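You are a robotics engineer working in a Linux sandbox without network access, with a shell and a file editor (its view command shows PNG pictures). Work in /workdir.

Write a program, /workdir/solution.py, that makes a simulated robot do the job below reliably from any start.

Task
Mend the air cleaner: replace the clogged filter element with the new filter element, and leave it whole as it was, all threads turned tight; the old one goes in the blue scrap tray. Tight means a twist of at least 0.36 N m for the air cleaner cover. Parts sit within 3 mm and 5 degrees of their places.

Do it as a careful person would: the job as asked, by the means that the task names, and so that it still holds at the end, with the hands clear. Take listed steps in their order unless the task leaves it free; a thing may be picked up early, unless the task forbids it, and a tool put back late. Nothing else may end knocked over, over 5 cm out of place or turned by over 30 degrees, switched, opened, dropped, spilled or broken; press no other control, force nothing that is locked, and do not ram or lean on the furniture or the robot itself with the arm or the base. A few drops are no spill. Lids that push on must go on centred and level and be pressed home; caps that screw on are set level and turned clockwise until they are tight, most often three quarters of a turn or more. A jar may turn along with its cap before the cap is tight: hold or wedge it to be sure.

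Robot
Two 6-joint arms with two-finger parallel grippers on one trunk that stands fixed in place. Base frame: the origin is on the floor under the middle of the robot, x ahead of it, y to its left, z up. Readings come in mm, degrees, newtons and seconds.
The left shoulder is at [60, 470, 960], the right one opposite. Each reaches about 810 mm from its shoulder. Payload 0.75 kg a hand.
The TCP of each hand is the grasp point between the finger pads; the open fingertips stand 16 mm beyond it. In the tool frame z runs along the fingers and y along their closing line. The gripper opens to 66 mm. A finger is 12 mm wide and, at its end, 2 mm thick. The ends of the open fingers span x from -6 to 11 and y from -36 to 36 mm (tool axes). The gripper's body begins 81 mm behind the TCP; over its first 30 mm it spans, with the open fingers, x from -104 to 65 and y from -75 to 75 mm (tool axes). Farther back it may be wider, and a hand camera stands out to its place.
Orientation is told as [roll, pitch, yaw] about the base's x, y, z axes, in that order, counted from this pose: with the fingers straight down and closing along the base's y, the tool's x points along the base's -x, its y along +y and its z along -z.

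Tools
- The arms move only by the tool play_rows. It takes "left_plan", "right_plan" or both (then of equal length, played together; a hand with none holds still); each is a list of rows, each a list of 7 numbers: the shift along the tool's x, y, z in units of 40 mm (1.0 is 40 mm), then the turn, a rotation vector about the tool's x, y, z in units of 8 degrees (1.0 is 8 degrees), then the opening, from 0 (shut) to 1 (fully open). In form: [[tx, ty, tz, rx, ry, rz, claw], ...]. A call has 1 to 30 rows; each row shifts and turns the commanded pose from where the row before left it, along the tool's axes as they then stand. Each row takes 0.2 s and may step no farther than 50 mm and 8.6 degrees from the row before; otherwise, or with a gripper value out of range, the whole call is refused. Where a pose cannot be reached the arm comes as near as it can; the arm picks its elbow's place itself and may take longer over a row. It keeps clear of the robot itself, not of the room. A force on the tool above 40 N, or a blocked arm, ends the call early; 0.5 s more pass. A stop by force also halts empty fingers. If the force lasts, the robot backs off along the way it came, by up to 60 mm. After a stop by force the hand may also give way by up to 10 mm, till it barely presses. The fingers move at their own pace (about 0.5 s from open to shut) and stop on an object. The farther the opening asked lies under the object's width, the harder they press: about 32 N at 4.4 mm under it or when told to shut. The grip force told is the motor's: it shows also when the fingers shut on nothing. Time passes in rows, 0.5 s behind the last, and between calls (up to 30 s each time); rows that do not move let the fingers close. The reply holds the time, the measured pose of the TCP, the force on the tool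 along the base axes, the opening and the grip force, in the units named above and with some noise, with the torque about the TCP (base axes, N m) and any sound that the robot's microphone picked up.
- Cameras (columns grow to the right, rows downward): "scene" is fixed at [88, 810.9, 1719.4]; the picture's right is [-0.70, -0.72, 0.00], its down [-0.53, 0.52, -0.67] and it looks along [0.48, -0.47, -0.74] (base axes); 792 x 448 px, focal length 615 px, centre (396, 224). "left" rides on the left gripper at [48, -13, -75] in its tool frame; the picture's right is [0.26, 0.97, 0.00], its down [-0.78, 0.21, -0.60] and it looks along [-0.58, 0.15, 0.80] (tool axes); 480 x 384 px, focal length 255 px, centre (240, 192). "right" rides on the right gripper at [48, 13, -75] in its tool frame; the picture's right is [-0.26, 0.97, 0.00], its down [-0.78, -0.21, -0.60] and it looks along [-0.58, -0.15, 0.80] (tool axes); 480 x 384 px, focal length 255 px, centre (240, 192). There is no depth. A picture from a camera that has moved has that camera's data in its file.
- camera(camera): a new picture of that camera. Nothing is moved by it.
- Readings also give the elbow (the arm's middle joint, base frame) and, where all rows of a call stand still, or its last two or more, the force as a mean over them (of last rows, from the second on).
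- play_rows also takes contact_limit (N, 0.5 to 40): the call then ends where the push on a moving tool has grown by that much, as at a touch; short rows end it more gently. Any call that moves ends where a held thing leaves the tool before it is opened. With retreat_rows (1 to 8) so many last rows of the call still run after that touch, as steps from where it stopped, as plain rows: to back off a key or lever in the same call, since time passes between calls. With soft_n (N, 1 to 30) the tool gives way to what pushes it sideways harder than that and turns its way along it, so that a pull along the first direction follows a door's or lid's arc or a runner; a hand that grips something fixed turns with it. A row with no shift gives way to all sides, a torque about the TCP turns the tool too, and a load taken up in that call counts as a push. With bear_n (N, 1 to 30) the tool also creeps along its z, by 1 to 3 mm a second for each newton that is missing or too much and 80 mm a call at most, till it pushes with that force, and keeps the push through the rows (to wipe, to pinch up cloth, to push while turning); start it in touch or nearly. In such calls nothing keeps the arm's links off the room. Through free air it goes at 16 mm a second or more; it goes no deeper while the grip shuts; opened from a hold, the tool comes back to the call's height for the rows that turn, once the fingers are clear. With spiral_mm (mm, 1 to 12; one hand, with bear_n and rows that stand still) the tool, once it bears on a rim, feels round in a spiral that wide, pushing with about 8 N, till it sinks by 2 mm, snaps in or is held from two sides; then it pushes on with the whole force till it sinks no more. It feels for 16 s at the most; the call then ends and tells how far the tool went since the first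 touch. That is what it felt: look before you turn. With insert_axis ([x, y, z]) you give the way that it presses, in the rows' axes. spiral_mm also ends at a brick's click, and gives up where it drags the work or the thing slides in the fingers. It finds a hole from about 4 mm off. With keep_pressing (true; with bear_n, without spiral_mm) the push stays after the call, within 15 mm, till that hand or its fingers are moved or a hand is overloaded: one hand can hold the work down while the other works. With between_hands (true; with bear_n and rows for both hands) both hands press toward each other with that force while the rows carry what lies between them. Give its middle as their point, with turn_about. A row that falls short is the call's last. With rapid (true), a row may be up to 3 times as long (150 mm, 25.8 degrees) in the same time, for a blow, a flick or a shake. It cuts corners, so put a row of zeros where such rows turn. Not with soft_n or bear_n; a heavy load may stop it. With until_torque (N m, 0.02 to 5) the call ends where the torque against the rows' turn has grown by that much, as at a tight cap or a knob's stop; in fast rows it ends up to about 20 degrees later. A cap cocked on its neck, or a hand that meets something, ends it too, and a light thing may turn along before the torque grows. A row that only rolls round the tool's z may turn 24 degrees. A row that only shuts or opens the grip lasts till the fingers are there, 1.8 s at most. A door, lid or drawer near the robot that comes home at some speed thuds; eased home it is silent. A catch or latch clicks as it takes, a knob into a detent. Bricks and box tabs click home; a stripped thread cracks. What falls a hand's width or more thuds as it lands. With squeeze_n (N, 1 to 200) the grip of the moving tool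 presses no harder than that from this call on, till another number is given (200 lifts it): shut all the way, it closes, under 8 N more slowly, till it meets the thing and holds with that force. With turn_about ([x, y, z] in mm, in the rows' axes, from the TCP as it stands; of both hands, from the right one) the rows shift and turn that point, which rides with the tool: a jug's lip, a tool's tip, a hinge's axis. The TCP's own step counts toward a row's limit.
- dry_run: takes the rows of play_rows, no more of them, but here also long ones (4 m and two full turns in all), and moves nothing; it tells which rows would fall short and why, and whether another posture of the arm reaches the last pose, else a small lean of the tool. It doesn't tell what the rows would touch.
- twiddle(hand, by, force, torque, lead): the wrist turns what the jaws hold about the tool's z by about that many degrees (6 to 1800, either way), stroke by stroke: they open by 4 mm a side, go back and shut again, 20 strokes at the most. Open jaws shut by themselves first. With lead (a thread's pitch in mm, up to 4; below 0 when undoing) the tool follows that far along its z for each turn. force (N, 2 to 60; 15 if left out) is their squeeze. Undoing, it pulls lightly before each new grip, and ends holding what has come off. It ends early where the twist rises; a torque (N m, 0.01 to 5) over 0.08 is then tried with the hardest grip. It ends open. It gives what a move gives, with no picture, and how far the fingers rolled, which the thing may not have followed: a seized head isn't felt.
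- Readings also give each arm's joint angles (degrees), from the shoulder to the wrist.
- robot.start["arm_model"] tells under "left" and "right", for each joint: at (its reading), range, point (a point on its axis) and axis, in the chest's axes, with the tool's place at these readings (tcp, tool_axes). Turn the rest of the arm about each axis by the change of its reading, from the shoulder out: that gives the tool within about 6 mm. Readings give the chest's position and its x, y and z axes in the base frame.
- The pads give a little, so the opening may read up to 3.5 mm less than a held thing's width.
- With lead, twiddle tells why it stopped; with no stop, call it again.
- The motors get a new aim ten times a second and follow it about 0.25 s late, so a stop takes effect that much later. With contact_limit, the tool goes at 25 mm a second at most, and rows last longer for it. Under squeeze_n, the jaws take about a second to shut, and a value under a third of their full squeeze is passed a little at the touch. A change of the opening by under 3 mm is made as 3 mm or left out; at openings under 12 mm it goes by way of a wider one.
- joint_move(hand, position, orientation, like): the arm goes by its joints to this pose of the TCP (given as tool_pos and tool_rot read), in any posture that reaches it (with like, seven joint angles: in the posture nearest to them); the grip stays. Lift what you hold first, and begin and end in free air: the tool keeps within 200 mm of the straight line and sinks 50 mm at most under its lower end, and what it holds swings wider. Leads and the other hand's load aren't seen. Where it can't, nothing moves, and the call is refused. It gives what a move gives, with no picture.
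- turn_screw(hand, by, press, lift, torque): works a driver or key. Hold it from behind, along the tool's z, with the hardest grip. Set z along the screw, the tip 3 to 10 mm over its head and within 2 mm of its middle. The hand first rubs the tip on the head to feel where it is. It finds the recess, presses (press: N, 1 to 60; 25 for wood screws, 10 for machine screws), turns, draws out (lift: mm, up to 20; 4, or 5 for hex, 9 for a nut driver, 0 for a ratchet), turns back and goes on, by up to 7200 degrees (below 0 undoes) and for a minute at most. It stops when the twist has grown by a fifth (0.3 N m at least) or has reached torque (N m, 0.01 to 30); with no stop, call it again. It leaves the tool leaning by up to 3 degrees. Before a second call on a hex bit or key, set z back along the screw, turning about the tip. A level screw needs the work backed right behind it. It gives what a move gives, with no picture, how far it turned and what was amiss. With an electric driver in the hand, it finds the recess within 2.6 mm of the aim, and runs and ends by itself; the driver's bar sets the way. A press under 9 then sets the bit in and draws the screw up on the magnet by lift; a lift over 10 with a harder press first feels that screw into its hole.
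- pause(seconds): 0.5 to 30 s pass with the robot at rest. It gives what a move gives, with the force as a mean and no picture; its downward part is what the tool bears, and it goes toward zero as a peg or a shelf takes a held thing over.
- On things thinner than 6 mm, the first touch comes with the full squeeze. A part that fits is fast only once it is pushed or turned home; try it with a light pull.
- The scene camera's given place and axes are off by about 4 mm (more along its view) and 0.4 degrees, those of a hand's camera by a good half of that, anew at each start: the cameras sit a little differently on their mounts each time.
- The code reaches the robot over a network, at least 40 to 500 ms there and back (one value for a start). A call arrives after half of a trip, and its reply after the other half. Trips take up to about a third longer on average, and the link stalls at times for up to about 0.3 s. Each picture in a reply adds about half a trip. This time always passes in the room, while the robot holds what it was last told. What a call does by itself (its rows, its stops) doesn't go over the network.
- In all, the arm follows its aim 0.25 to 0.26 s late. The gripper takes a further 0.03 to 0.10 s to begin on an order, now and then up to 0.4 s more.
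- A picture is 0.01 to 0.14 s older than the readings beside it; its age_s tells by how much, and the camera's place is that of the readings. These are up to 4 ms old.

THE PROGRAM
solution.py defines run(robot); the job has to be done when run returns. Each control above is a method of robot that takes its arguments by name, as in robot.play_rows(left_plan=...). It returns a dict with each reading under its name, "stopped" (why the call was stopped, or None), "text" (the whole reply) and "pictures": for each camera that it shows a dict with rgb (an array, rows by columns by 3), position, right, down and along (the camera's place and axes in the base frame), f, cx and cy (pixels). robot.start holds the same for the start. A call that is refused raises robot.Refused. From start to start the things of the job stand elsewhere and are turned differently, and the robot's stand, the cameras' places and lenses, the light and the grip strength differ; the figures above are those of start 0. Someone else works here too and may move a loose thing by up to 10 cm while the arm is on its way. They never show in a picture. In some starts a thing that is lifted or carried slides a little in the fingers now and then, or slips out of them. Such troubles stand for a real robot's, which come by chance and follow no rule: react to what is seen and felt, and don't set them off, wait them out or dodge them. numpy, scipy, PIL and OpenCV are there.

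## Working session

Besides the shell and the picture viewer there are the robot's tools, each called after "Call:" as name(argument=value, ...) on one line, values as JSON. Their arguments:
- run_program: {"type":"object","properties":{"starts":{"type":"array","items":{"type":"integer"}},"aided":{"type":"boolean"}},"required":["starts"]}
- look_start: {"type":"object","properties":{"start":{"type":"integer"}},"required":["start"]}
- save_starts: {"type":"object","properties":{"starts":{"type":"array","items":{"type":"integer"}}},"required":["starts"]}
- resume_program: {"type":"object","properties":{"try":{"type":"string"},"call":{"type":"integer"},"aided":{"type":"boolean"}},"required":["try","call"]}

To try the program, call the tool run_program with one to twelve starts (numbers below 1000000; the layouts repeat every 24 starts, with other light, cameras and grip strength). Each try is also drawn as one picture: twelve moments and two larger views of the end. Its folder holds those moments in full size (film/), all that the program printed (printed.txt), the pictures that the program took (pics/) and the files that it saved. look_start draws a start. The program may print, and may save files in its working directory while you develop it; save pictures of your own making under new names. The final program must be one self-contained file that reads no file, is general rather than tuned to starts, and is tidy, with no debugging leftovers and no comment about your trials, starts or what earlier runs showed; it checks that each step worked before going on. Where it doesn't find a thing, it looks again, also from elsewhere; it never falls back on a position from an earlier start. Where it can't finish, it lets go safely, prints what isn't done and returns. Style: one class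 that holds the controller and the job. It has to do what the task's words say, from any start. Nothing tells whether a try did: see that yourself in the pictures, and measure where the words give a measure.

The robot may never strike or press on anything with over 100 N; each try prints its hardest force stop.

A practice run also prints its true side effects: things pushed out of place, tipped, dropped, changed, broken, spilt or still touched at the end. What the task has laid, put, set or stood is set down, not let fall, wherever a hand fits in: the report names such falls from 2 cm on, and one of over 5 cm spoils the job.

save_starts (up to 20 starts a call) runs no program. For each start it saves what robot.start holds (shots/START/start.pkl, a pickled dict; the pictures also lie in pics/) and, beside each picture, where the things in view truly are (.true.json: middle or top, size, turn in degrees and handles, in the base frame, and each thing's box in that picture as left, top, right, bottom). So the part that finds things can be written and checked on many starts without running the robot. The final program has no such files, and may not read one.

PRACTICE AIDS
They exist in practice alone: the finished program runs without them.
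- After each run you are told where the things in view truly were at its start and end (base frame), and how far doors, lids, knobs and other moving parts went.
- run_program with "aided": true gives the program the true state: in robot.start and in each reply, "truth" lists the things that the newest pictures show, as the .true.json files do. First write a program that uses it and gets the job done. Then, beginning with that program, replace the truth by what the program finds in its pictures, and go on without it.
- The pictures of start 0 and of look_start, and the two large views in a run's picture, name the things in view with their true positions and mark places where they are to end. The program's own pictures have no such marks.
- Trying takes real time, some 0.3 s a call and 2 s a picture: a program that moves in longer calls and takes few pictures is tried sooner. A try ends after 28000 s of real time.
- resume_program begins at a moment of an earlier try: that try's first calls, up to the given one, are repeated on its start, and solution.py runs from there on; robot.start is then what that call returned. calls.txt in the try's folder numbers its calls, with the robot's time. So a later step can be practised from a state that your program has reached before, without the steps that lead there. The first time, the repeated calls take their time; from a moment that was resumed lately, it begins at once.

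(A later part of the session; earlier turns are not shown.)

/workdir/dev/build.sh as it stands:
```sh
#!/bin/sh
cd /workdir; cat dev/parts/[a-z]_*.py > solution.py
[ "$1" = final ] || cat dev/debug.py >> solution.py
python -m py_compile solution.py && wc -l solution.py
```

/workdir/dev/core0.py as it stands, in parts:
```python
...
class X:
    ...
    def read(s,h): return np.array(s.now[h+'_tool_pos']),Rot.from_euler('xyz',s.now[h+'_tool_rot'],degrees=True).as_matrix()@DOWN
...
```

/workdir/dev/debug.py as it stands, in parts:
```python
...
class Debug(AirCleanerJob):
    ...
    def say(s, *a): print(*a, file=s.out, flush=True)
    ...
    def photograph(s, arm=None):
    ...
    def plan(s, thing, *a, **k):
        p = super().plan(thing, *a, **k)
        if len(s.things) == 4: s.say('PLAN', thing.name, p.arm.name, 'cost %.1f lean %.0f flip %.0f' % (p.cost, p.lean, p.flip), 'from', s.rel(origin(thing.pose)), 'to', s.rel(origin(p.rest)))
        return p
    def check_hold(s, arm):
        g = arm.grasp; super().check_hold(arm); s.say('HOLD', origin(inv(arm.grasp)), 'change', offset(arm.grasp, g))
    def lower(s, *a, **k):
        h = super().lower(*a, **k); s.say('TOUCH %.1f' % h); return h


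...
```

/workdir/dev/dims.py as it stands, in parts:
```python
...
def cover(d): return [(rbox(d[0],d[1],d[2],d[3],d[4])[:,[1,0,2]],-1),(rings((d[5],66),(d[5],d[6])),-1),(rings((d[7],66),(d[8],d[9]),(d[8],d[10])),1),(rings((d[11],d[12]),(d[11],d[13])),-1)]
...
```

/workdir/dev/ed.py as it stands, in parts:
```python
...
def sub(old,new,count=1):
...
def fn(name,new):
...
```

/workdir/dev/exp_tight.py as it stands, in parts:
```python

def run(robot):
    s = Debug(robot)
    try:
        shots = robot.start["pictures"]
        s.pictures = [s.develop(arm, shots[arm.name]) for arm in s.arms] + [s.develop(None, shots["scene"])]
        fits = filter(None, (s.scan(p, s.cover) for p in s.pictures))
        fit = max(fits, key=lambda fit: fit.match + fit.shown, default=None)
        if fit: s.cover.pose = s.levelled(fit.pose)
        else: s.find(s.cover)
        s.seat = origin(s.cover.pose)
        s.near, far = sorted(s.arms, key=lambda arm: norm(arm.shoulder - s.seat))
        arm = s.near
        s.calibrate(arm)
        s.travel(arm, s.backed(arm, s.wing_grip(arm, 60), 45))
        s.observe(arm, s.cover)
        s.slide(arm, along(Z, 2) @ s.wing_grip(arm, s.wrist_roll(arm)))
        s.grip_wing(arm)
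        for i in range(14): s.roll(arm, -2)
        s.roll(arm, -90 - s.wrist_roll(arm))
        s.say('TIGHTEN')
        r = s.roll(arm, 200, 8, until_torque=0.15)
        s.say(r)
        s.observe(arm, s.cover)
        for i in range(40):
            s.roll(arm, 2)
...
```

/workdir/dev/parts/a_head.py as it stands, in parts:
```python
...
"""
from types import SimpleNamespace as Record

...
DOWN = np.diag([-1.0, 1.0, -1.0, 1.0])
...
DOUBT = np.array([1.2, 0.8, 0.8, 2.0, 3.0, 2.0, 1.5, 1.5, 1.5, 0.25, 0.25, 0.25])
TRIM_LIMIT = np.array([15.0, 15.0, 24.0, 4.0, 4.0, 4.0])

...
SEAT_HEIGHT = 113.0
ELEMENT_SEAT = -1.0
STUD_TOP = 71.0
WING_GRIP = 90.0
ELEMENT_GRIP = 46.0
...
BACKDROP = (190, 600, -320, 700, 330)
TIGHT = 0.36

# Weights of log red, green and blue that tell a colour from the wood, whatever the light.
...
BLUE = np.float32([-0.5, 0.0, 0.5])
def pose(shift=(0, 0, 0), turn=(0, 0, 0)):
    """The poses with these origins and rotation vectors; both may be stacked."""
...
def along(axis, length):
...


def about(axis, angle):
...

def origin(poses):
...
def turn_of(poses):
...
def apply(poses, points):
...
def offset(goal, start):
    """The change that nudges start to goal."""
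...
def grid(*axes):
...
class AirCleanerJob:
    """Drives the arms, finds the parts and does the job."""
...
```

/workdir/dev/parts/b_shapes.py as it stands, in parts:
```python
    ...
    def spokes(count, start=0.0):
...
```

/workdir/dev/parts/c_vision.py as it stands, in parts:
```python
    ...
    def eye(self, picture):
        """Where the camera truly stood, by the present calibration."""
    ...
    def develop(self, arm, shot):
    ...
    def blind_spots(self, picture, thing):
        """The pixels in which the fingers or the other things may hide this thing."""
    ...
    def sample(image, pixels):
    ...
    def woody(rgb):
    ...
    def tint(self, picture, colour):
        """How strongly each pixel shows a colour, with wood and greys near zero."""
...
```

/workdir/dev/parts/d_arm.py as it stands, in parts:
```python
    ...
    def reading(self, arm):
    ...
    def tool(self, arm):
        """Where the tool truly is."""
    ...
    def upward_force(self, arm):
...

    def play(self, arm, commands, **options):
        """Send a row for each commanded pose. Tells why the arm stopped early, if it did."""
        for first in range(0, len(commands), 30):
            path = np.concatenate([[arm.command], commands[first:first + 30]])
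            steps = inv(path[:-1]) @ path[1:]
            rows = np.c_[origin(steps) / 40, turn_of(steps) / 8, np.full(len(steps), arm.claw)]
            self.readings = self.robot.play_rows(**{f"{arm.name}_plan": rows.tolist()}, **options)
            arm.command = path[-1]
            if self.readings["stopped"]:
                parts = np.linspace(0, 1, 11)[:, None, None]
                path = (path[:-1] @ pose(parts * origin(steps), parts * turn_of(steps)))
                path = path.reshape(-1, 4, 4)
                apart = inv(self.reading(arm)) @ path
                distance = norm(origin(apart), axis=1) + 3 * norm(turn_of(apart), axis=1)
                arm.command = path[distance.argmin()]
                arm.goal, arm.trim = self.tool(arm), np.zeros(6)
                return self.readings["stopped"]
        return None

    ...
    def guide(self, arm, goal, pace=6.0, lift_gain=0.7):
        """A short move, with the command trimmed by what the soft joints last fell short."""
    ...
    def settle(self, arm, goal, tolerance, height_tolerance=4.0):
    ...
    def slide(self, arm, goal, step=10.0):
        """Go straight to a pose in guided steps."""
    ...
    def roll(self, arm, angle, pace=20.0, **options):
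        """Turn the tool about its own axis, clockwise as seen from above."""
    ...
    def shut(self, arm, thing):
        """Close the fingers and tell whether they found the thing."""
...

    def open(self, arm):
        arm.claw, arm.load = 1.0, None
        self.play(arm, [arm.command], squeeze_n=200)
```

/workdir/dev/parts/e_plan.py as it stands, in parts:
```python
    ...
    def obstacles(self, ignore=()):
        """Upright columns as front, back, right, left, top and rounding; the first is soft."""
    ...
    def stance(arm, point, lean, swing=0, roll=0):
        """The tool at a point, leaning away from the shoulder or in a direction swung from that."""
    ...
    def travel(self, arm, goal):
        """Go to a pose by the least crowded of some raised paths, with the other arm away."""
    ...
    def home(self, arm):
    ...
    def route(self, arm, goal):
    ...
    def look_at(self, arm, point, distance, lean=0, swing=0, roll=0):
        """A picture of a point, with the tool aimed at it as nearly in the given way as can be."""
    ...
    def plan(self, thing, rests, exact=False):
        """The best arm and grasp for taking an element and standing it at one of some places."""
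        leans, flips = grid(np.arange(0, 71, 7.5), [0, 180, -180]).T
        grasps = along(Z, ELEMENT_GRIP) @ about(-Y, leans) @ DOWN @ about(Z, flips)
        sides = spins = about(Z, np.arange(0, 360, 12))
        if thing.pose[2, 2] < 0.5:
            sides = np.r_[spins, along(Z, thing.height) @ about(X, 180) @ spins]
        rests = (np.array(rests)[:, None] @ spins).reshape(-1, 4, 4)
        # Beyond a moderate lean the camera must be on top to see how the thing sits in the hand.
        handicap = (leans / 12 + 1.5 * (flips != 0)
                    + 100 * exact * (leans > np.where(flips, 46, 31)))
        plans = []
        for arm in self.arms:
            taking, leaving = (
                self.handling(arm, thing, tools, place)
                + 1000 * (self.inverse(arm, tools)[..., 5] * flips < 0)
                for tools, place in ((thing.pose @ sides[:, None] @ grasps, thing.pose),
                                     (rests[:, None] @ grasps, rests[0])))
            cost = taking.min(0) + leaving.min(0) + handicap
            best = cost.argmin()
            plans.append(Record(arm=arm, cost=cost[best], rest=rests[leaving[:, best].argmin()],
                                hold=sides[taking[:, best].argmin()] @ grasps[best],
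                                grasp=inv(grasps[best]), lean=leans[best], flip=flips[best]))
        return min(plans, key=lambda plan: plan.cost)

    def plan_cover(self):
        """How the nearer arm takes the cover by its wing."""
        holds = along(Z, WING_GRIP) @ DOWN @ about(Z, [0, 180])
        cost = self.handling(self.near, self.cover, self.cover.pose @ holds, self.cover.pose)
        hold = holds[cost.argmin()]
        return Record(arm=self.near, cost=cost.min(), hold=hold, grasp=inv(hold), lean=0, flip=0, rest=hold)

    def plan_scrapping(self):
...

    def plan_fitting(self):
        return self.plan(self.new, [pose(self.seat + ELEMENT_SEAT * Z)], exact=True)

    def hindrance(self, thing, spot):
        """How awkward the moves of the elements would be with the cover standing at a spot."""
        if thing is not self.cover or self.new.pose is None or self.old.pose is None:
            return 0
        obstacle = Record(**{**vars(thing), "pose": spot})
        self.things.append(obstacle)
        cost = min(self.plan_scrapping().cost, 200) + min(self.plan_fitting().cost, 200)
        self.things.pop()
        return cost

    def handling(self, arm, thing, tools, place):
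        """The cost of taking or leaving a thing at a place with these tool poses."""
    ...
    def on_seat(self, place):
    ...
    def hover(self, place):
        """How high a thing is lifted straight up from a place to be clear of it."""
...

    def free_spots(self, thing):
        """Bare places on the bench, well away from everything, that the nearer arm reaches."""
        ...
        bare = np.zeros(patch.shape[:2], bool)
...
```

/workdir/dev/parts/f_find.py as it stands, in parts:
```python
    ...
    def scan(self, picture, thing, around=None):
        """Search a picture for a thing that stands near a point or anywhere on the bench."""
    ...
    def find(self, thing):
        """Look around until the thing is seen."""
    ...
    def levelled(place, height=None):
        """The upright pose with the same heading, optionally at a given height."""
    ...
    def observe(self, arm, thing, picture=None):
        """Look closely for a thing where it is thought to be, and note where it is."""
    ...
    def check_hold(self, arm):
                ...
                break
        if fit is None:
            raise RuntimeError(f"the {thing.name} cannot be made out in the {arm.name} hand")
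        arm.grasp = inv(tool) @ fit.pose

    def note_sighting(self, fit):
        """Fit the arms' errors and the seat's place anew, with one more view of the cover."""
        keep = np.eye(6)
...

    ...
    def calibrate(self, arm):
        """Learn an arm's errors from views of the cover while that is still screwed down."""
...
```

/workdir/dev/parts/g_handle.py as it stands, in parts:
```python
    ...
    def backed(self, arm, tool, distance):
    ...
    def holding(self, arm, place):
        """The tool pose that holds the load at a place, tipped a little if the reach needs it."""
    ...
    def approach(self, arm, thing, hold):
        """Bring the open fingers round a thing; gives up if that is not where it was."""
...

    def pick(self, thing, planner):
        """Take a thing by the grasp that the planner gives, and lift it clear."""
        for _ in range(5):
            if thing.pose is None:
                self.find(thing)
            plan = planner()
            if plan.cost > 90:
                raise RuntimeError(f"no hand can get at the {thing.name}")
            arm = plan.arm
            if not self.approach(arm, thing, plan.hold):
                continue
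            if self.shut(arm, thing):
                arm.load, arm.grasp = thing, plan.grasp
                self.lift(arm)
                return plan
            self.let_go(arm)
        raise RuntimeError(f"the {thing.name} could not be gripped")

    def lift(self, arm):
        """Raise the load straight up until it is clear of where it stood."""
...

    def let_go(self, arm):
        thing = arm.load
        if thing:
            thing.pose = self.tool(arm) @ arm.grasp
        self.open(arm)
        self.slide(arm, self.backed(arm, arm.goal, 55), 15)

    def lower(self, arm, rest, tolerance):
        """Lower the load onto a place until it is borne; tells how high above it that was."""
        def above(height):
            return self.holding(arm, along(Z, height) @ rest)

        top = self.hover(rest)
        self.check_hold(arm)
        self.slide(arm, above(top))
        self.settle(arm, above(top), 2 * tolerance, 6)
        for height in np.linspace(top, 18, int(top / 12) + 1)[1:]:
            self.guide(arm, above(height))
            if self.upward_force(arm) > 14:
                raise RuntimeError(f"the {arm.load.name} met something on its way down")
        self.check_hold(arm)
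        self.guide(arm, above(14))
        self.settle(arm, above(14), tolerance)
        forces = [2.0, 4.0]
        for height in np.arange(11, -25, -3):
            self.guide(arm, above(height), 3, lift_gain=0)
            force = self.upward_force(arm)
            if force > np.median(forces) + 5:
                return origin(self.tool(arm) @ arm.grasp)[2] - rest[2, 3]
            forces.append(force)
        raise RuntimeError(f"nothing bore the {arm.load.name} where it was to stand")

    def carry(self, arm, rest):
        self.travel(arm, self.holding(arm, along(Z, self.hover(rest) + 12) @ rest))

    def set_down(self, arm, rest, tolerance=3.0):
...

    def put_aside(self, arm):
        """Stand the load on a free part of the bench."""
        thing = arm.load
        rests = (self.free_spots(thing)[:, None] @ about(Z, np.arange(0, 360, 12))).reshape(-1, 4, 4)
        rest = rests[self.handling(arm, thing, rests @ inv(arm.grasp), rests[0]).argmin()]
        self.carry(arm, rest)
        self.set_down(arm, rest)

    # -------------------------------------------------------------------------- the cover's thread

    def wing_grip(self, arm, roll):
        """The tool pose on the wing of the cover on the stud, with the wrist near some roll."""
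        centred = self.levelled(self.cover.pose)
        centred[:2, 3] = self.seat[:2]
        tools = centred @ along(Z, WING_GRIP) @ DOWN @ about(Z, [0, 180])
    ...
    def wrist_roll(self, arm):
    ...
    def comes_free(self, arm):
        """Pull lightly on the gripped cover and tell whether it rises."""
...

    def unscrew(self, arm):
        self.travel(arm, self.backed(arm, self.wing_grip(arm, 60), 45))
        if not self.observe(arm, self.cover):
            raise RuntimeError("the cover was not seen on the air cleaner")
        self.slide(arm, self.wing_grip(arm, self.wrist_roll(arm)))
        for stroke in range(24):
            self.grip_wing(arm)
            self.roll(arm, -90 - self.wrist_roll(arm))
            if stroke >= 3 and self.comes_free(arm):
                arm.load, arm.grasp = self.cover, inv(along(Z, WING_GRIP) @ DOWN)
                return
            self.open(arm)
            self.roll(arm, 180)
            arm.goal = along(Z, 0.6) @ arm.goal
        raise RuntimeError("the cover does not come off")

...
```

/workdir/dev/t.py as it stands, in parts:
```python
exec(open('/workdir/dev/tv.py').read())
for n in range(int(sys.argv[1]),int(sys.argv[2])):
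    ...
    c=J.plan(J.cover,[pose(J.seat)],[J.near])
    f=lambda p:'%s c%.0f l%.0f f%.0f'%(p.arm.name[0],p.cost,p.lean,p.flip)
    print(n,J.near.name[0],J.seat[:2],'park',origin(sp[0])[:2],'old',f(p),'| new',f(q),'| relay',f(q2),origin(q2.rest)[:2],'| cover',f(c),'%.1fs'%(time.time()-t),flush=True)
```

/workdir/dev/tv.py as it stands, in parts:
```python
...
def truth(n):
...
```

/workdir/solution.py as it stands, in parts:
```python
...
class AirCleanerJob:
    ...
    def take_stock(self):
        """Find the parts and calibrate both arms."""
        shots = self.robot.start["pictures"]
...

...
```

View /workdir/dev/a.jpg

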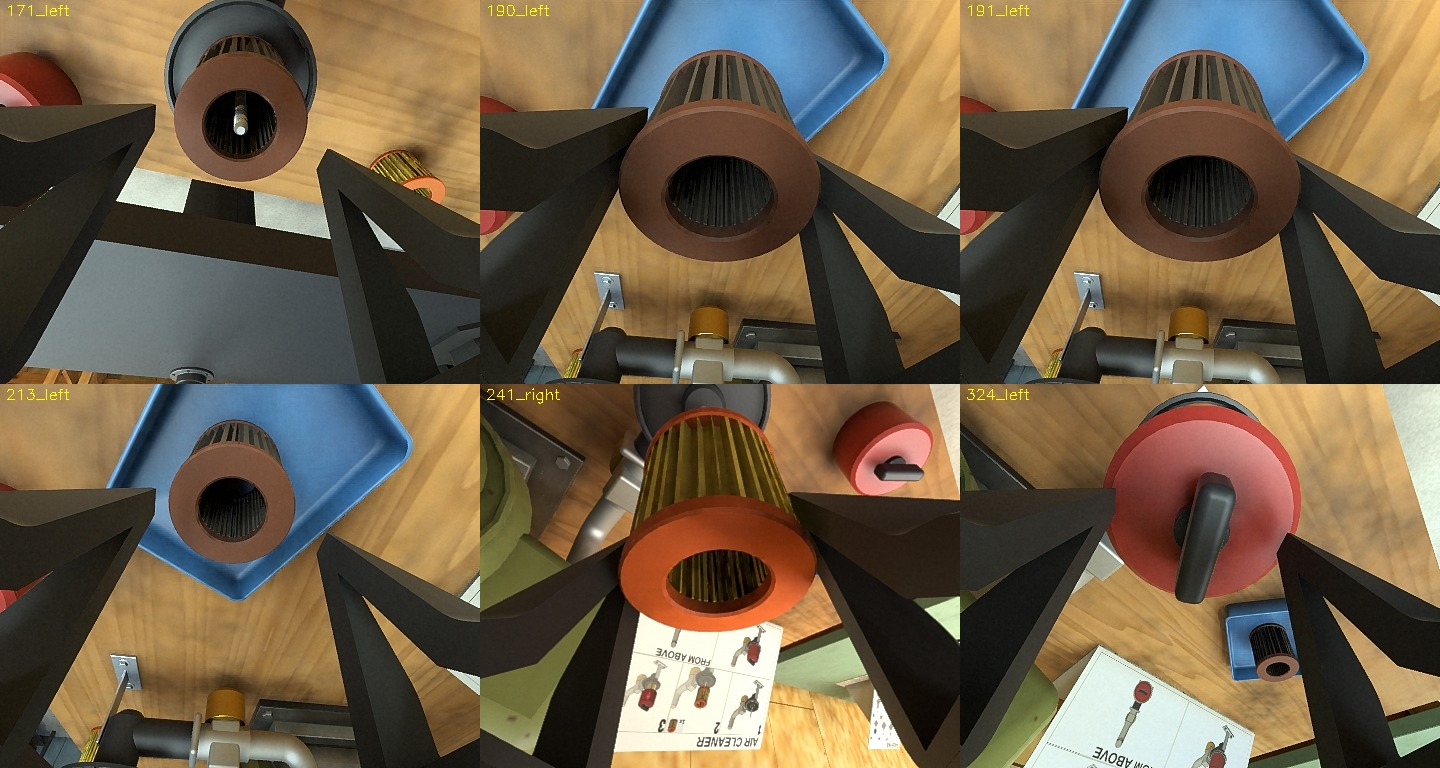

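```bash
cd /workdir; python - <<'EOF'
import sys; sys.path.insert(0,'/workdir/dev')
from ed import *
sub("ELEMENT_SEAT = -1.0","ELEMENT_SEAT = -2.0")
sub("WING_GRIP = 90.0","WING_GRIP = 91.5")
sub("TIGHT = 0.36\n","# The twist to be read, in N m: the 0.36 that counts as tight, and ample for the wrist's friction.\nTWIST = 0.65\n")
fn("play",'''
    def play(self, arm, commands, **options):
        """Send a row for each commanded pose. Tells why the arm stopped early, if it did."""
        for first in range(0, len(commands), 30):
            path = np.concatenate([[arm.command], commands[first:first + 30]])
            steps = inv(path[:-1]) @ path[1:]
            rows = np.c_[origin(steps) / 40, turn_of(steps) / 8, np.full(len(steps), arm.claw)]
            self.readings = self.robot.play_rows(**{f"{arm.name}_plan": rows.tolist()}, **options)
            arm.command = path[-1]
            if self.readings["stopped"]:
                arm.command, arm.goal, arm.trim = self.reading(arm), self.tool(arm), np.zeros(6)
                return self.readings["stopped"]
        return None
''')
fn("open",'''
    def open(self, arm):
        if arm.load:
            arm.load.pose = self.tool(arm) @ arm.grasp
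        arm.claw, arm.load = 1.0, None
        self.play(arm, [arm.command], squeeze_n=200)
''')
fn("let_go",'''
    def let_go(self, arm):
        self.open(arm)
        self.slide(arm, self.backed(arm, arm.goal, 55), 15)
''')
sub('''    def play(self''','''    def twist(self, arm):
        return self.readings[f"{arm.name}_wrist_torque"][2]

    def play(self''')
fn("grip_wing",'''
    def gauge_cover(self, arm):
        """Look at the cover on the stud; tells how high it stands above its seat."""
        if not self.observe(arm, self.cover) or not self.on_seat(self.cover.pose):
            raise RuntimeError("the cover was not seen on the air cleaner")
        return self.cover.pose[2, 3] - self.seat[2]

    def grip_wing(self, arm):
        """Take the wing from where the open fingers are; tells how high the cover stands."""
        for raised in (0, 3, -3):
            height = self.gauge_cover(arm)
            goal = along(Z, raised) @ self.wing_grip(arm, self.wrist_roll(arm))
            self.slide(arm, goal)
            self.settle(arm, goal, 1.2, 2.5)
            if self.shut(arm, self.cover):
                return height
            self.open(arm)
        raise RuntimeError("the cover's wing could not be gripped")
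''')
fn("unscrew",'''
    def unscrew(self, arm):
        """Turn the cover counterclockwise, half a turn at a time, until it can be lifted."""
        self.travel(arm, self.backed(arm, self.wing_grip(arm, 60), 45))
        for stroke in range(24):
            height = self.grip_wing(arm)
            self.roll(arm, -90 - self.wrist_roll(arm))
            if (height > 3 or stroke > 7) and self.comes_free(arm):
                arm.load, arm.grasp = self.cover, inv(along(Z, WING_GRIP) @ DOWN)
                return
            self.open(arm)
            self.roll(arm, 180)
        raise RuntimeError("the cover does not come off")
''')
fn("tighten",'''
    def pull_tight(self, arm):
        """Turn on by small steps and tell whether the twist rises to what is wanted."""
        for _ in range(10):
            self.roll(arm, 2)
            if self.twist(arm) > TWIST:
                return True
        return False

    def screw_down(self, arm):
        """Turn the gripped cover clockwise; tells whether it got tight at its proper height."""
        self.cover.pose, arm.load = self.tool(arm) @ arm.grasp, None
        heights = []
        while len(heights) < 5 or heights[-1] < heights[-5] - 1:
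            while self.wrist_roll(arm) < 80:
                resisted = self.roll(arm, 90 - self.wrist_roll(arm), 8, until_torque=0.15)
                if resisted and self.pull_tight(arm):
                    self.let_go(arm)
                    return abs(self.gauge_cover(arm)) < 2
            self.open(arm)
            self.roll(arm, -180)
            heights.append(self.grip_wing(arm))
        self.let_go(arm)
        return False
''')
fn("pick",'''
    def pick(self, thing, planner):
        """Take a thing by the grasp that the planner gives, and lift it clear."""
        for _ in range(5):
            if thing.pose is None:
                self.find(thing)
            plan = planner()
            if plan.cost > AWKWARD:
                raise RuntimeError(f"no hand can get at the {thing.name}")
            arm = plan.arm
            if not self.approach(arm, thing, plan.hold):
                continue
            if self.shut(arm, thing):
                arm.load, arm.grasp = thing, inv(self.tool(arm)) @ thing.pose @ plan.spin
                self.lift(arm)
                return plan
            self.let_go(arm)
        raise RuntimeError(f"the {thing.name} could not be gripped")
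'''.replace("inv(self.tool(arm)) @ thing.pose @ plan.spin","plan.grasp"))
sub("TRIM_LIMIT =","# The planner's cost beyond which a move is not tried.\nAWKWARD = 90.0\nTRIM_LIMIT =")
fn("lower",'''
    def lower(self, arm, rest, tolerance):
        """Lower the load onto a place until it is borne; tells how high above it that was."""
        def above(height):
            return self.holding(arm, along(Z, height) @ rest)

        top = self.hover(rest)
        if not self.check_hold(arm) and self.on_seat(rest):
            raise RuntimeError(f"the {arm.load.name} cannot be made out in the {arm.name} hand")
        self.slide(arm, above(top))
        self.settle(arm, above(top), 2 * tolerance, 6)
        for height in np.linspace(top, 18, int(top / 12) + 1)[1:]:
            self.guide(arm, above(height))
            if self.upward_force(arm) > 14:
                raise RuntimeError(f"the {arm.load.name} met something on its way down")
        self.check_hold(arm)
        self.guide(arm, above(14))
        self.settle(arm, above(14), tolerance)
        forces = [2.0, 4.0]
        for height in np.arange(11, -25, -3):
            self.guide(arm, above(height), 3, lift_gain=0)
            force = self.upward_force(arm)
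            if force > np.median(forces) + 5:
                break
            forces.append(force)
        return origin(self.tool(arm) @ arm.grasp)[2] - rest[2, 3]
''')
sub('''        if fit is None:
            raise RuntimeError(f"the {thing.name} cannot be made out in the {arm.name} hand")
        arm.grasp = inv(tool) @ fit.pose
''','''        if fit:
            arm.grasp = inv(tool) @ fit.pose
        return fit
''')
sub('''    def note_sighting(self, fit):
        """Fit''','''    def tray_unmoved(self, arm):
        """Whether what shows of the tray beside the load is still where it was."""
        picture = self.photograph(arm)
        floor = grid(np.arange(-100, 101, 5), np.arange(-85, 86, 5), [25])
        beyond = np.max(np.abs(floor[:, :2]) - [74, 59], 1)
        pixels = self.pixels(picture, apply(inv(self.eye(picture)) @ self.tray.pose, floor))
        shown = self.sample(self.blind_spots(picture, self.tray), pixels) == 0
        blue = self.sample(self.tint(picture, BLUE), pixels) > 0.12
        inside, outside = blue[shown & (beyond < -12)], blue[shown & (beyond > 14)]
        return inside.sum() > 0.85 * len(inside) and outside.sum() <= 0.15 * len(outside)

    def inspect(self, thing):
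        """Measure a thing from close by where it is thought to be, or else look for it."""
        for _ in range(3):
            if thing.pose is None:
                self.find(thing)
            middle = origin(thing.pose @ along(Z, thing.height / 2))
            for arm in sorted(self.arms, key=lambda arm: norm(arm.shoulder - middle)):
                picture = self.look_at(arm, middle, 60 + 2 * thing.radius, 15)
                if picture and self.observe(arm, thing, picture):
                    return
            thing.pose = None
        raise RuntimeError(f"the {thing.name} cannot be made out")

    def note_sighting(self, fit):
        """Fit''')
sub('''    def plan_fitting(self):
        return self.plan(self.new, [pose(self.seat + ELEMENT_SEAT * Z)], exact=True)
''','''    def plan_fitting(self):
        return self.plan(self.new, [pose(self.seat + ELEMENT_SEAT * Z)], exact=True)

    def plan_relay(self):
        """How to stand the new element at a spot from which a hand can fit it."""
        place, plans = self.new.pose, []
        for spot in self.free_spots(self.new, place):
            plans.append(self.plan(self.new, [spot]))
            self.new.pose = spot
            plans[-1].cost += self.plan_fitting().cost
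            self.new.pose = place
        return min(plans, key=lambda plan: plan.cost)
''')
fn("hindrance",'''
    def hindrance(self, spot):
        """How awkward the moves of the elements would be with the cover standing at a spot."""
        self.things.append(Record(**{**vars(self.cover), "pose": spot}))
        cost = sum(min(planner().cost, 200) for thing, planner in
                   ((self.old, self.plan_scrapping), (self.new, self.plan_fitting))
                   if thing.pose is not None and self.tray.pose is not None)
        self.things.pop()
        return cost
''')
fn("free_spots",'''
    def free_spots(self, thing, arms):
        """Some bare places on the bench, well away from everything, and how good they are."""
        spots = grid(self.seat[0] + np.arange(-90, 81, 17), np.arange(-520, 521, 20), [self.bench])
        patch = spots[:, None] + np.r_[65 * self.spokes(12), 30 * self.spokes(6)]
        bare = np.zeros(patch.shape[:2], bool)
        for picture in self.pictures:
            pixels = self.pixels(picture, apply(inv(self.eye(picture)), patch))
            bare |= self.sample(self.woody(picture.rgb) & (picture.blind == 0), pixels)
        others = self.obstacles([thing])
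        gaps = self.gaps(spots[:, None], others[others[:, 4] > self.bench])
        distance = np.max([norm((spots - arm.shoulder)[:, :2], axis=1) for arm in arms], 0)
        cost = (np.sum((np.maximum(130 - gaps, 0) / 30) ** 2, 1) + 60 * (1 - bare.mean(1))
                + np.maximum(distance - 480, 0) / 20 + norm(spots - self.seat, axis=1) / 100)
        chosen, limit = [], cost.min() + 8 * len(arms)
        while len(chosen) < 8 and cost.min() < limit:
            chosen.append((pose(spots[cost.argmin()]), cost.min()))
            cost[norm(spots - origin(chosen[-1][0]), axis=1) < 60] = np.inf
        return chosen
''')
sub('''        for spot in self.free_spots(self.new, place):
            plans.append(self.plan(self.new, [spot]))
            self.new.pose = spot
            plans[-1].cost += self.plan_fitting().cost
''','''        for spot, cost in self.free_spots(self.new, self.arms):
            plans.append(self.plan(self.new, [spot]))
            self.new.pose = spot
            plans[-1].cost = (plans[-1].cost + self.plan_fitting().cost + cost) / 2
''')
fn("put_aside",'''
    def put_aside(self, arm):
        """Stand the load on a free part of the bench."""
        thing, choices = arm.load, []
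        for spot, cost in self.free_spots(thing, [arm]):
            rests = spot @ about(Z, np.arange(0, 360, 12))
            costs = self.handling(arm, thing, rests @ inv(arm.grasp), spot)
            if thing is self.cover:
                cost += self.hindrance(spot)
            choices.append((cost + costs.min(), rests[costs.argmin()]))
        _, rest = min(choices, key=lambda choice: choice[0])
        self.carry(arm, rest)
        self.set_down(arm, rest)
''')
sub(", lean=leans[best], flip=flips[best]))","))")
sub(", lean=0, flip=0, rest=hold)",")")
sub("'cost %.1f lean %.0f flip %.0f' % (p.cost, p.lean, p.flip)","'cost %.1f lean %.0f' % (p.cost, np.degrees(np.arcsin(-p.grasp[0, 2])))")
sub("g = arm.grasp; super().check_hold(arm); s.say('HOLD', origin(inv(arm.grasp)), 'change', offset(arm.grasp, g))","g = arm.grasp; f = super().check_hold(arm); s.say('HOLD', bool(f), origin(inv(arm.grasp)), 'change', offset(arm.grasp, g)); return f")
sub("    def lower(s,","""    def tray_unmoved(s, arm):
        r = super().tray_unmoved(arm); s.say('TRAY', r); return r
    def recover(s):
        s.say('RECOVER', traceback.format_exc()[-300:]); return super().recover()
    def lower(s,""")
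sub("'shut'" if False else "def run(robot):\n    job = Debug(robot)","""def print(*a):
    import builtins; builtins.print(*a); print('PRINT', *a, file=open('said.txt', 'a')) if False else None


def run(robot):
    job = Debug(robot)""".replace("""def print(*a):
    import builtins; builtins.print(*a); print('PRINT', *a, file=open('said.txt', 'a')) if False else None


""",""))
EOF
cat > dev/parts/h_job.py <<'EOF'
    # ------------------------------------------------------------------------------- the job
    # Each step starts from where the things are now, so it can be taken again after a setback.

    def take_stock(self):
        """Find the parts and calibrate both arms."""
        shots = self.robot.start["pictures"]
        self.pictures = [self.develop(arm, shots[arm.name]) for arm in self.arms]
        self.pictures.append(self.develop(None, shots["scene"]))
        for thing in (self.cover, self.tray, self.new):
            fits = filter(None, (self.scan(picture, thing) for picture in self.pictures))
            fit = max(fits, key=lambda fit: fit.match + fit.shown, default=None)
            if fit:
                thing.pose = self.levelled(fit.pose, None if thing is self.cover else self.bench)
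            else:
                self.find(thing)
            self.seat = origin(self.cover.pose)
        self.near, far = sorted(self.arms, key=lambda arm: norm(arm.shoulder - self.seat))
        self.calibrate(far)
        self.calibrate(self.near)
        self.old.pose = pose(self.seat + ELEMENT_SEAT * Z)

    def take_cover_off(self):
        arm = self.near
        if self.cover.pose is None:
            self.inspect(self.cover)
        if self.on_seat(self.cover.pose):
            self.unscrew(arm)
            self.lift(arm)
            self.put_aside(arm)

    def locate_tray(self):
        self.inspect(self.tray)
        self.tray.pose = self.levelled(self.tray.pose, self.bench)

    def is_scrapped(self):
        middle = origin(inv(self.tray.pose) @ self.old.pose @ along(Z, self.old.height / 2))
        return np.all(np.abs(middle - 34 * Z) < [50, 35, 9])

    def scrap_old_element(self):
        self.locate_tray()
        if self.old.pose is None or self.is_scrapped():
            self.inspect(self.old)
        if self.is_scrapped():
            return
        plan = self.pick(self.old, self.plan_scrapping)
        self.carry(plan.arm, plan.rest)
        if not self.tray_unmoved(plan.arm):
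            raise RuntimeError("the scrap tray is no longer where it was")
        self.set_down(plan.arm, plan.rest)
        if not self.observe(plan.arm, self.old):
            self.inspect(self.old)
        if not self.is_scrapped():
            raise RuntimeError("the clogged element did not come to stand in the tray")

    def is_fitted(self):
        miss = origin(self.new.pose) - self.seat - ELEMENT_SEAT * Z
        upright = self.new.pose[2, 2] > np.cos(np.radians(4))
        return upright and norm(miss[:2]) < 4 and abs(miss[2]) < 3

    def fit_new_element(self):
        if self.new.pose is None or self.on_seat(self.new.pose):
            self.inspect(self.new)
        if self.is_fitted():
            return
        if self.plan_fitting().cost > AWKWARD:
            plan = self.pick(self.new, self.plan_relay)
            self.carry(plan.arm, plan.rest)
            self.set_down(plan.arm, plan.rest)
        plan = self.pick(self.new, self.plan_fitting)
        self.carry(plan.arm, plan.rest)
        self.set_down(plan.arm, plan.rest, 0.7)
        if not self.observe(plan.arm, self.new):
            self.inspect(self.new)
        if not self.is_fitted():
            raise RuntimeError("the new element does not sit flat on its seat")

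    def put_cover_on(self):
        arm = self.near
        if self.cover.pose is not None and self.on_seat(self.cover.pose):
            self.travel(arm, self.backed(arm, self.wing_grip(arm, -60), 45))
            self.grip_wing(arm)
        else:
            self.pick(self.cover, self.plan_cover)
            rest = self.stance(arm, self.seat + WING_GRIP * Z, 0, roll=-90) @ arm.grasp
            self.carry(arm, rest)
            self.lower(arm, along(Z, 5) @ rest, 0.7)
            self.cover.pose, arm.load = self.tool(arm) @ arm.grasp, None
        if not self.screw_down(arm):
            self.steps[:0] = [self.take_cover_off, self.fit_new_element]
            raise RuntimeError("the cover does not screw down to its seat")

    def clear_hands(self):
        for arm in self.arms:
            if norm(origin(arm.goal) - origin(self.home(arm))) > 60:
                self.route(arm, self.home(arm))

    def recover(self):
        """Stand aside whatever is held, and draw the open hands back."""
        for arm in self.arms:
            if arm.load:
                self.lift(arm)
                self.put_aside(arm)
            elif arm.claw < 1:
                self.let_go(arm)

    def run(self):
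        self.steps = [self.take_stock, self.take_cover_off, self.scrap_old_element,
                      self.fit_new_element, self.put_cover_on, self.scrap_old_element,
                      self.clear_hands]
        setbacks = 0
        while self.steps and setbacks < 10:
            try:
                if setbacks:
                    self.recover()
                self.steps[0]()
                self.steps.pop(0)
            except (RuntimeError, self.robot.Refused) as trouble:
                print(f"Setback: {trouble}.")
                setbacks += 1
        if not self.steps:
            print("Done: the new element is in, the cover tight, the old element in the tray.")
            return
        for step in (self.recover, self.recover, self.clear_hands):
            with suppress(RuntimeError, self.robot.Refused):
                step()
        names = dict.fromkeys(step.__name__.replace("_", " ") for step in self.steps[:-1])
        print("Not done:", ", ".join(names) or "clear hands")


def run(robot):
    AirCleanerJob(robot).run()
EOF
python - <<'EOF'
import sys; sys.path.insert(0,'/workdir/dev')
from ed import *
sub("from types import","from contextlib import suppress\nfrom types import")
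sub('''        self.cover.pose, arm.load = self.tool(arm) @ arm.grasp, None
        heights = []''','''        heights = []''')
EOF
cat > dev/tp.py <<'EOF'
exec(open('/workdir/dev/tv.py').read())
for n in range(int(sys.argv[1]),int(sys.argv[2])):
    J=job(n); T=truth(n); t=time.time()
    J.seat=T['cover']; J.new.pose=pose(T['new']); J.tray.pose=pose(T['tray']); J.cover.pose=pose(J.seat)
    J.near,far=sorted(J.arms,key=lambda a:norm(a.shoulder-J.seat))
    sh=J.robot.start['pictures']; J.pictures=[J.develop(a,sh[a.name]) for a in J.arms]+[J.develop(None,sh['scene'])]
    J.old.pose=pose(J.seat-Z); J.near.load=J.cover; J.near.grasp=inv(along(Z, WING_GRIP) @ DOWN)
    out=[]; J.carry=lambda a,r:out.append(r); J.set_down=lambda *a:None
    J.put_aside(J.near); J.near.load=None; J.cover.pose=out[0]
    p=J.plan_scrapping(); J.old.pose=p.rest
    q=J.plan_fitting(); q2=J.plan_relay(); J.new.pose=q.rest
    c=J.plan_cover()
    f=lambda p:'%s c%.0f l%.0f'%(p.arm.name[0],p.cost,np.degrees(np.arcsin(-p.grasp[0, 2])))
    print(n,J.near.name[0],J.seat[:2],'park',origin(out[0])[:2],'old',f(p),'| new',T['new'][:2],f(q),'| relay',f(q2),origin(q2.rest)[:2],'| cover',f(c),'%.1fs'%(time.time()-t),flush=True)
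EOF
dev/build.sh; (python dev/tp.py 0 12 > /tmp/a.txt 2>&1 &) ; python dev/tp.py 12 24 > /tmp/b.txt 2>&1; sleep 5; cat /tmp/a.txt /tmp/b.txt
```

```text
1241 solution.py
0 l [470. 140.] park [516. 520.] old l c18 l8 | new [518. -96.] r c116 l53 | relay r c13 l-30 [380.   0.] | cover l c0 l0 1.7s
1 l [370.  40.] park [314. 180.] old l c20 l0 | new [ 288. -180.] r c12 l15 | relay r c12 l0 [ 314. -100.] | cover l c0 l0 2.5s
2 r [ 370. -160.] park [ 348. -340.] old r c19 l30 | new [511. -83.] r c35 l-45 | relay l c32 l53 [314. 340.] | cover r c1 l0 2.1s
3 l [420.  40.] park [466. 480.] old l c19 l8 | new [384. 112.] l c15 l30 | relay l c16 l30 [330. -80.] | cover l c0 l0 2.1s
4 l [470.  90.] park [380. 200.] old l c19 l8 | new [ 546. -169.] r c21 l-45 | relay r c18 l-38 [380. -40.] | cover l c1 l0 1.4s
5 l [370.  40.] park [314. 380.] old l c19 l0 | new [ 321. -203.] r c11 l15 | relay r c11 l0 [ 297. -100.] | cover l c0 l0 2.2s
6 l [320.  90.] park [298. 520.] old l c22 l-15 | new [ 364. -117.] r c16 l-22 | relay r c15 l38 [298. -60.] | cover l c0 l0 1.9s
7 l [370.  90.] park [331. 440.] old l c19 l0 | new [ 353. -155.] r c12 l30 | relay r c10 l0 [297. -40.] | cover l c0 l0 2.3s
8 l [370.  40.] park [331. 460.] old l c18 l0 | new [ 358. -148.] r c11 l15 | relay r c12 l0 [ 297. -100.] | cover l c0 l0 2.4s
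9 l [370.  40.] park [314. 460.] old l c18 l0 | new [ 276. -174.] r c12 l15 | relay r c12 l0 [ 297. -100.] | cover l c0 l0 2.3s
10 r [370. -10.] park [ 365. -400.] old l c19 l22 | new [ 373. -243.] r c13 l8 | relay r c13 l0 [ 297. -140.] | cover r c0 l0 2.2s
11 l [370.  40.] park [314. 440.] old l c18 l0 | new [ 409. -143.] r c15 l-22 | relay r c16 l-22 [ 365. -120.] | cover l c0 l0 2.1s
12 l [370.  40.] park [314. 320.] old l c22 l30 | new [ 320. -164.] r c11 l15 | relay r c11 l0 [ 331. -140.] | cover l c0 l0 2.5s
13 l [370. 140.] park [433. 520.] old l c18 l0 | new [ 393. -170.] r c16 l-38 | relay r c10 l0 [314.   0.] | cover l c1 l0 2.3s
14 l [420.  40.] park [449. 380.] old l c20 l22 | new [ 481. -295.] r c16 l-30 | relay r c16 l-22 [330. -80.] | cover l c0 l0 2.1s
15 l [370.  40.] park [314. 340.] old l c22 l30 | new [ 321. -202.] r c11 l15 | relay r c11 l0 [ 297. -100.] | cover l c0 l0 2.5s
16 r [370. -10.] park [ 314. -360.] old l c19 l22 | new [ 429. -142.] r c19 l-38 | relay r c24 l-30 [ 348. -240.] | cover r c0 l0 2.2s
17 l [420.  90.] park [415. 520.] old l c18 l0 | new [446. -31.] r c15 l-38 | relay r c15 l45 [330. -40.] | cover l c0 l0 2.2s
18 l [370.  40.] park [399. 520.] old l c18 l0 | new [ 425. -123.] r c16 l-38 | relay r c17 l45 [ 297. -100.] | cover l c0 l0 1.9s
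19 r [420. -60.] park [ 347. -380.] old r c20 l38 | new [ 331. -226.] r c9 l0 | relay r c13 l0 [ 347. -200.] | cover r c0 l0 2.0s
20 l [420. 140.] park [330. 520.] old l c18 l0 | new [ 455. -138.] r c16 l-45 | relay r c12 l30 [330.   0.] | cover l c0 l0 2.3s
21 l [420.  40.] park [415. 420.] old l c19 l8 | new [ 419. -215.] r c12 l22 | relay r c12 l0 [330. -80.] | cover l c0 l0 2.2s
22 r [370. -60.] park [ 365. -500.] old l c20 l45 | new [ 430. -350.] r c21 l-30 | relay r c22 l-30 [ 314. -320.] | cover r c0 l0 2.1s
23 l [370.  40.] park [314. 460.] old l c18 l0 | new [ 315. -122.] r c11 l15 | relay r c12 l0 [ 314. -120.] | cover l c0 l0 2.5s
```

Call:
run_program(starts=[0,2,4,13,19,22])

```text
start 0: the program ran to its end; ended at 506 s after 346 calls; force stops 0; side effects: none; picture: runs/012_start0/film.png
truly, at the start (base frame, mm): new filter element middle [518.0, -96.0, 771.0], turned -20.0 degrees; air cleaner cover middle [470.0, 140.0, 900.0], turned -90.0 degrees; intake scrap top [443.0, 313.0, 744.0], turned -117.0 degrees; blue scrap tray middle [443.0, 313.0, 755.0], turned -117.0 degrees
truly, at the end (base frame, mm): air cleaner cover middle [470.0, 140.0, 900.0], turned 46.0 degrees; clogged filter element middle [443.0, 312.0, 775.0], turned 71.0 degrees; blue scrap tray middle [443.0, 313.0, 755.0], turned -117.0 degrees
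Done: the new element is in, the cover tight, the old element in the tray.

start 2: the program ran to its end; ended at 728 s after 570 calls; force stops 0; side effects: none; picture: runs/012_start2/film.png
truly, at the start (base frame, mm): new filter element middle [511.0, -83.0, 771.0], turned 1.0 degrees; air cleaner cover middle [370.0, -160.0, 900.0], turned -90.0 degrees; intake scrap top [343.0, 94.0, 744.0], turned -71.0 degrees; blue scrap tray middle [343.0, 94.0, 755.0], turned -71.0 degrees
truly, at the end (base frame, mm): new filter element middle [378.0, -86.0, 769.0], turned -7.0 degrees; air cleaner cover middle [351.0, -342.0, 784.0], turned -94.0 degrees; clogged filter element middle [339.0, 99.0, 775.0], turned -76.0 degrees; intake scrap top [343.0, 95.0, 744.0], turned -71.0 degrees; blue scrap tray middle [343.0, 95.0, 755.0], turned -71.0 degrees; air cleaner leaflet middle [685.0, 167.0, 873.0], turned -98.0 degrees
Setback: the new element does not sit flat on its seat.
Setback: the new element is nowhere to be seen.
Setback: the new element is nowhere to be seen.
Setback: the new element is nowhere to be seen.
Setback: the new element is nowhere to be seen.
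Setback: the new element is nowhere to be seen.
Setback: the new element is nowhere to be seen.
Setback: the new element is nowhere to be seen.
Setback: the new element is nowhere to be seen.
Setback: the new element is nowhere to be seen.
Not done: fit new element, put cover on, scrap old element

start 4: the program ran to its end; ended at 611 s after 380 calls; force stops 0; side effects: none; picture: runs/012_start4/film.png
truly, at the start (base frame, mm): new filter element middle [546.0, -169.0, 771.0], turned 18.0 degrees; air cleaner cover middle [470.0, 90.0, 900.0], turned -90.0 degrees; intake scrap top [448.0, 364.0, 744.0], turned -108.0 degrees; blue scrap tray middle [448.0, 364.0, 755.0], turned -108.0 degrees
truly, at the end (base frame, mm): air cleaner cover middle [470.0, 90.0, 900.0], turned -137.0 degrees; clogged filter element middle [448.0, 363.0, 775.0], turned -91.0 degrees; intake scrap top [448.0, 364.0, 744.0], turned -108.0 degrees; blue scrap tray middle [448.0, 364.0, 755.0], turned -108.0 degrees
Done: the new element is in, the cover tight, the old element in the tray.

start 13: the program ran to its end; ended at 639 s after 460 calls; force stops 0; side effects: none; picture: runs/012_start13/film.png
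truly, at the start (base frame, mm): new filter element middle [393.0, -170.0, 771.0], turned -32.0 degrees; air cleaner cover middle [370.0, 140.0, 900.0], turned -90.0 degrees; intake scrap top [330.0, 339.0, 744.0], turned -98.0 degrees; blue scrap tray middle [330.0, 339.0, 755.0], turned -98.0 degrees
truly, at the end (base frame, mm): air cleaner cover middle [370.0, 140.0, 900.0], turned 41.0 degrees; clogged filter element middle [329.0, 339.0, 775.0], turned -121.0 degrees; intake scrap top [330.0, 339.0, 744.0], turned -98.0 degrees; blue scrap tray middle [330.0, 339.0, 755.0], turned -98.0 degrees
Setback: the scrap tray is no longer where it was.
Done: the new element is in, the cover tight, the old element in the tray.

start 19: the program ran to its end; ended at 767 s after 289 calls; force stops 0; side effects: none; picture: runs/012_start19/film.png
truly, at the start (base frame, mm): new filter element middle [331.0, -226.0, 771.0], turned -150.0 degrees; air cleaner cover middle [420.0, -60.0, 900.0], turned -90.0 degrees; intake scrap top [389.0, 145.0, 744.0], turned -103.0 degrees; blue scrap tray middle [389.0, 145.0, 755.0], turned -103.0 degrees
truly, at the end (base frame, mm): new filter element middle [331.0, -226.0, 771.0], turned -150.0 degrees; air cleaner cover middle [420.0, -60.0, 904.0], turned -45.0 degrees; intake scrap top [389.0, 145.0, 744.0], turned -103.0 degrees
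Setback: the cover slipped out of the right hand.
Setback: the cover cannot be made out.
Setback: the cover cannot be made out.
Setback: the cover cannot be made out.
Setback: the cover cannot be made out.
Setback: the cover cannot be made out.
Setback: the cover cannot be made out.
Setback: the cover cannot be made out.
Setback: the cover cannot be made out.
Setback: the cover cannot be made out.
Not done: take cover off, scrap old element, fit new element, put cover on

start 22: the program ran to its end; ended at 2008 s after 824 calls; force stops 0; side effects: none; picture: runs/012_start22/film.png
truly, at the start (base frame, mm): new filter element middle [430.0, -350.0, 771.0], turned 179.0 degrees; air cleaner cover middle [370.0, -60.0, 900.0], turned -90.0 degrees; intake scrap top [365.0, 191.0, 744.0], turned -104.0 degrees; blue scrap tray middle [365.0, 191.0, 755.0], turned -104.0 degrees
truly, at the end (base frame, mm): new filter element middle [430.0, -350.0, 771.0], turned 179.0 degrees; air cleaner cover middle [370.0, -60.0, 904.0], turned -35.0 degrees; intake scrap top [365.0, 191.0, 744.0], turned -104.0 degrees
Setback: the cover slipped out of the right hand.
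Setback: the cover cannot be made out.
Setback: the cover cannot be made out.
Setback: the cover cannot be made out.
Setback: the cover cannot be made out.
Setback: the cover cannot be made out.
Setback: the cover cannot be made out.
Setback: the cover cannot be made out.
Setback: the cover cannot be made out.
Setback: the cover cannot be made out.
Not done: take cover off, scrap old element, fit new element, put cover on
```

```bash
cd /workdir; for d in runs/01[2-7]*; do echo "== $d"; cat $d/printed.txt | tail -12; done
```

```text
== runs/012_start0
Done: the new element is in, the cover tight, the old element in the tray.
== runs/012_start13
Setback: the scrap tray is no longer where it was.
Done: the new element is in, the cover tight, the old element in the tray.
== runs/012_start19
Setback: the cover slipped out of the right hand.
Setback: the cover cannot be made out.
Setback: the cover cannot be made out.
Setback: the cover cannot be made out.
Setback: the cover cannot be made out.
Setback: the cover cannot be made out.
Setback: the cover cannot be made out.
Setback: the cover cannot be made out.
Setback: the cover cannot be made out.
Setback: the cover cannot be made out.
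Not done: take cover off, scrap old element, fit new element, put cover on
== runs/012_start2
Setback: the new element does not sit flat on its seat.
Setback: the new element is nowhere to be seen.
Setback: the new element is nowhere to be seen.
Setback: the new element is nowhere to be seen.
Setback: the new element is nowhere to be seen.
Setback: the new element is nowhere to be seen.
Setback: the new element is nowhere to be seen.
Setback: the new element is nowhere to be seen.
Setback: the new element is nowhere to be seen.
Setback: the new element is nowhere to be seen.
Not done: fit new element, put cover on, scrap old element
== runs/012_start22
Setback: the cover slipped out of the right hand.
Setback: the cover cannot be made out.
Setback: the cover cannot be made out.
Setback: the cover cannot be made out.
Setback: the cover cannot be made out.
Setback: the cover cannot be made out.
Setback: the cover cannot be made out.
Setback: the cover cannot be made out.
Setback: the cover cannot be made out.
Setback: the cover cannot be made out.
Not done: take cover off, scrap old element, fit new element, put cover on
== runs/012_start4
Done: the new element is in, the cover tight, the old element in the tray.
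```

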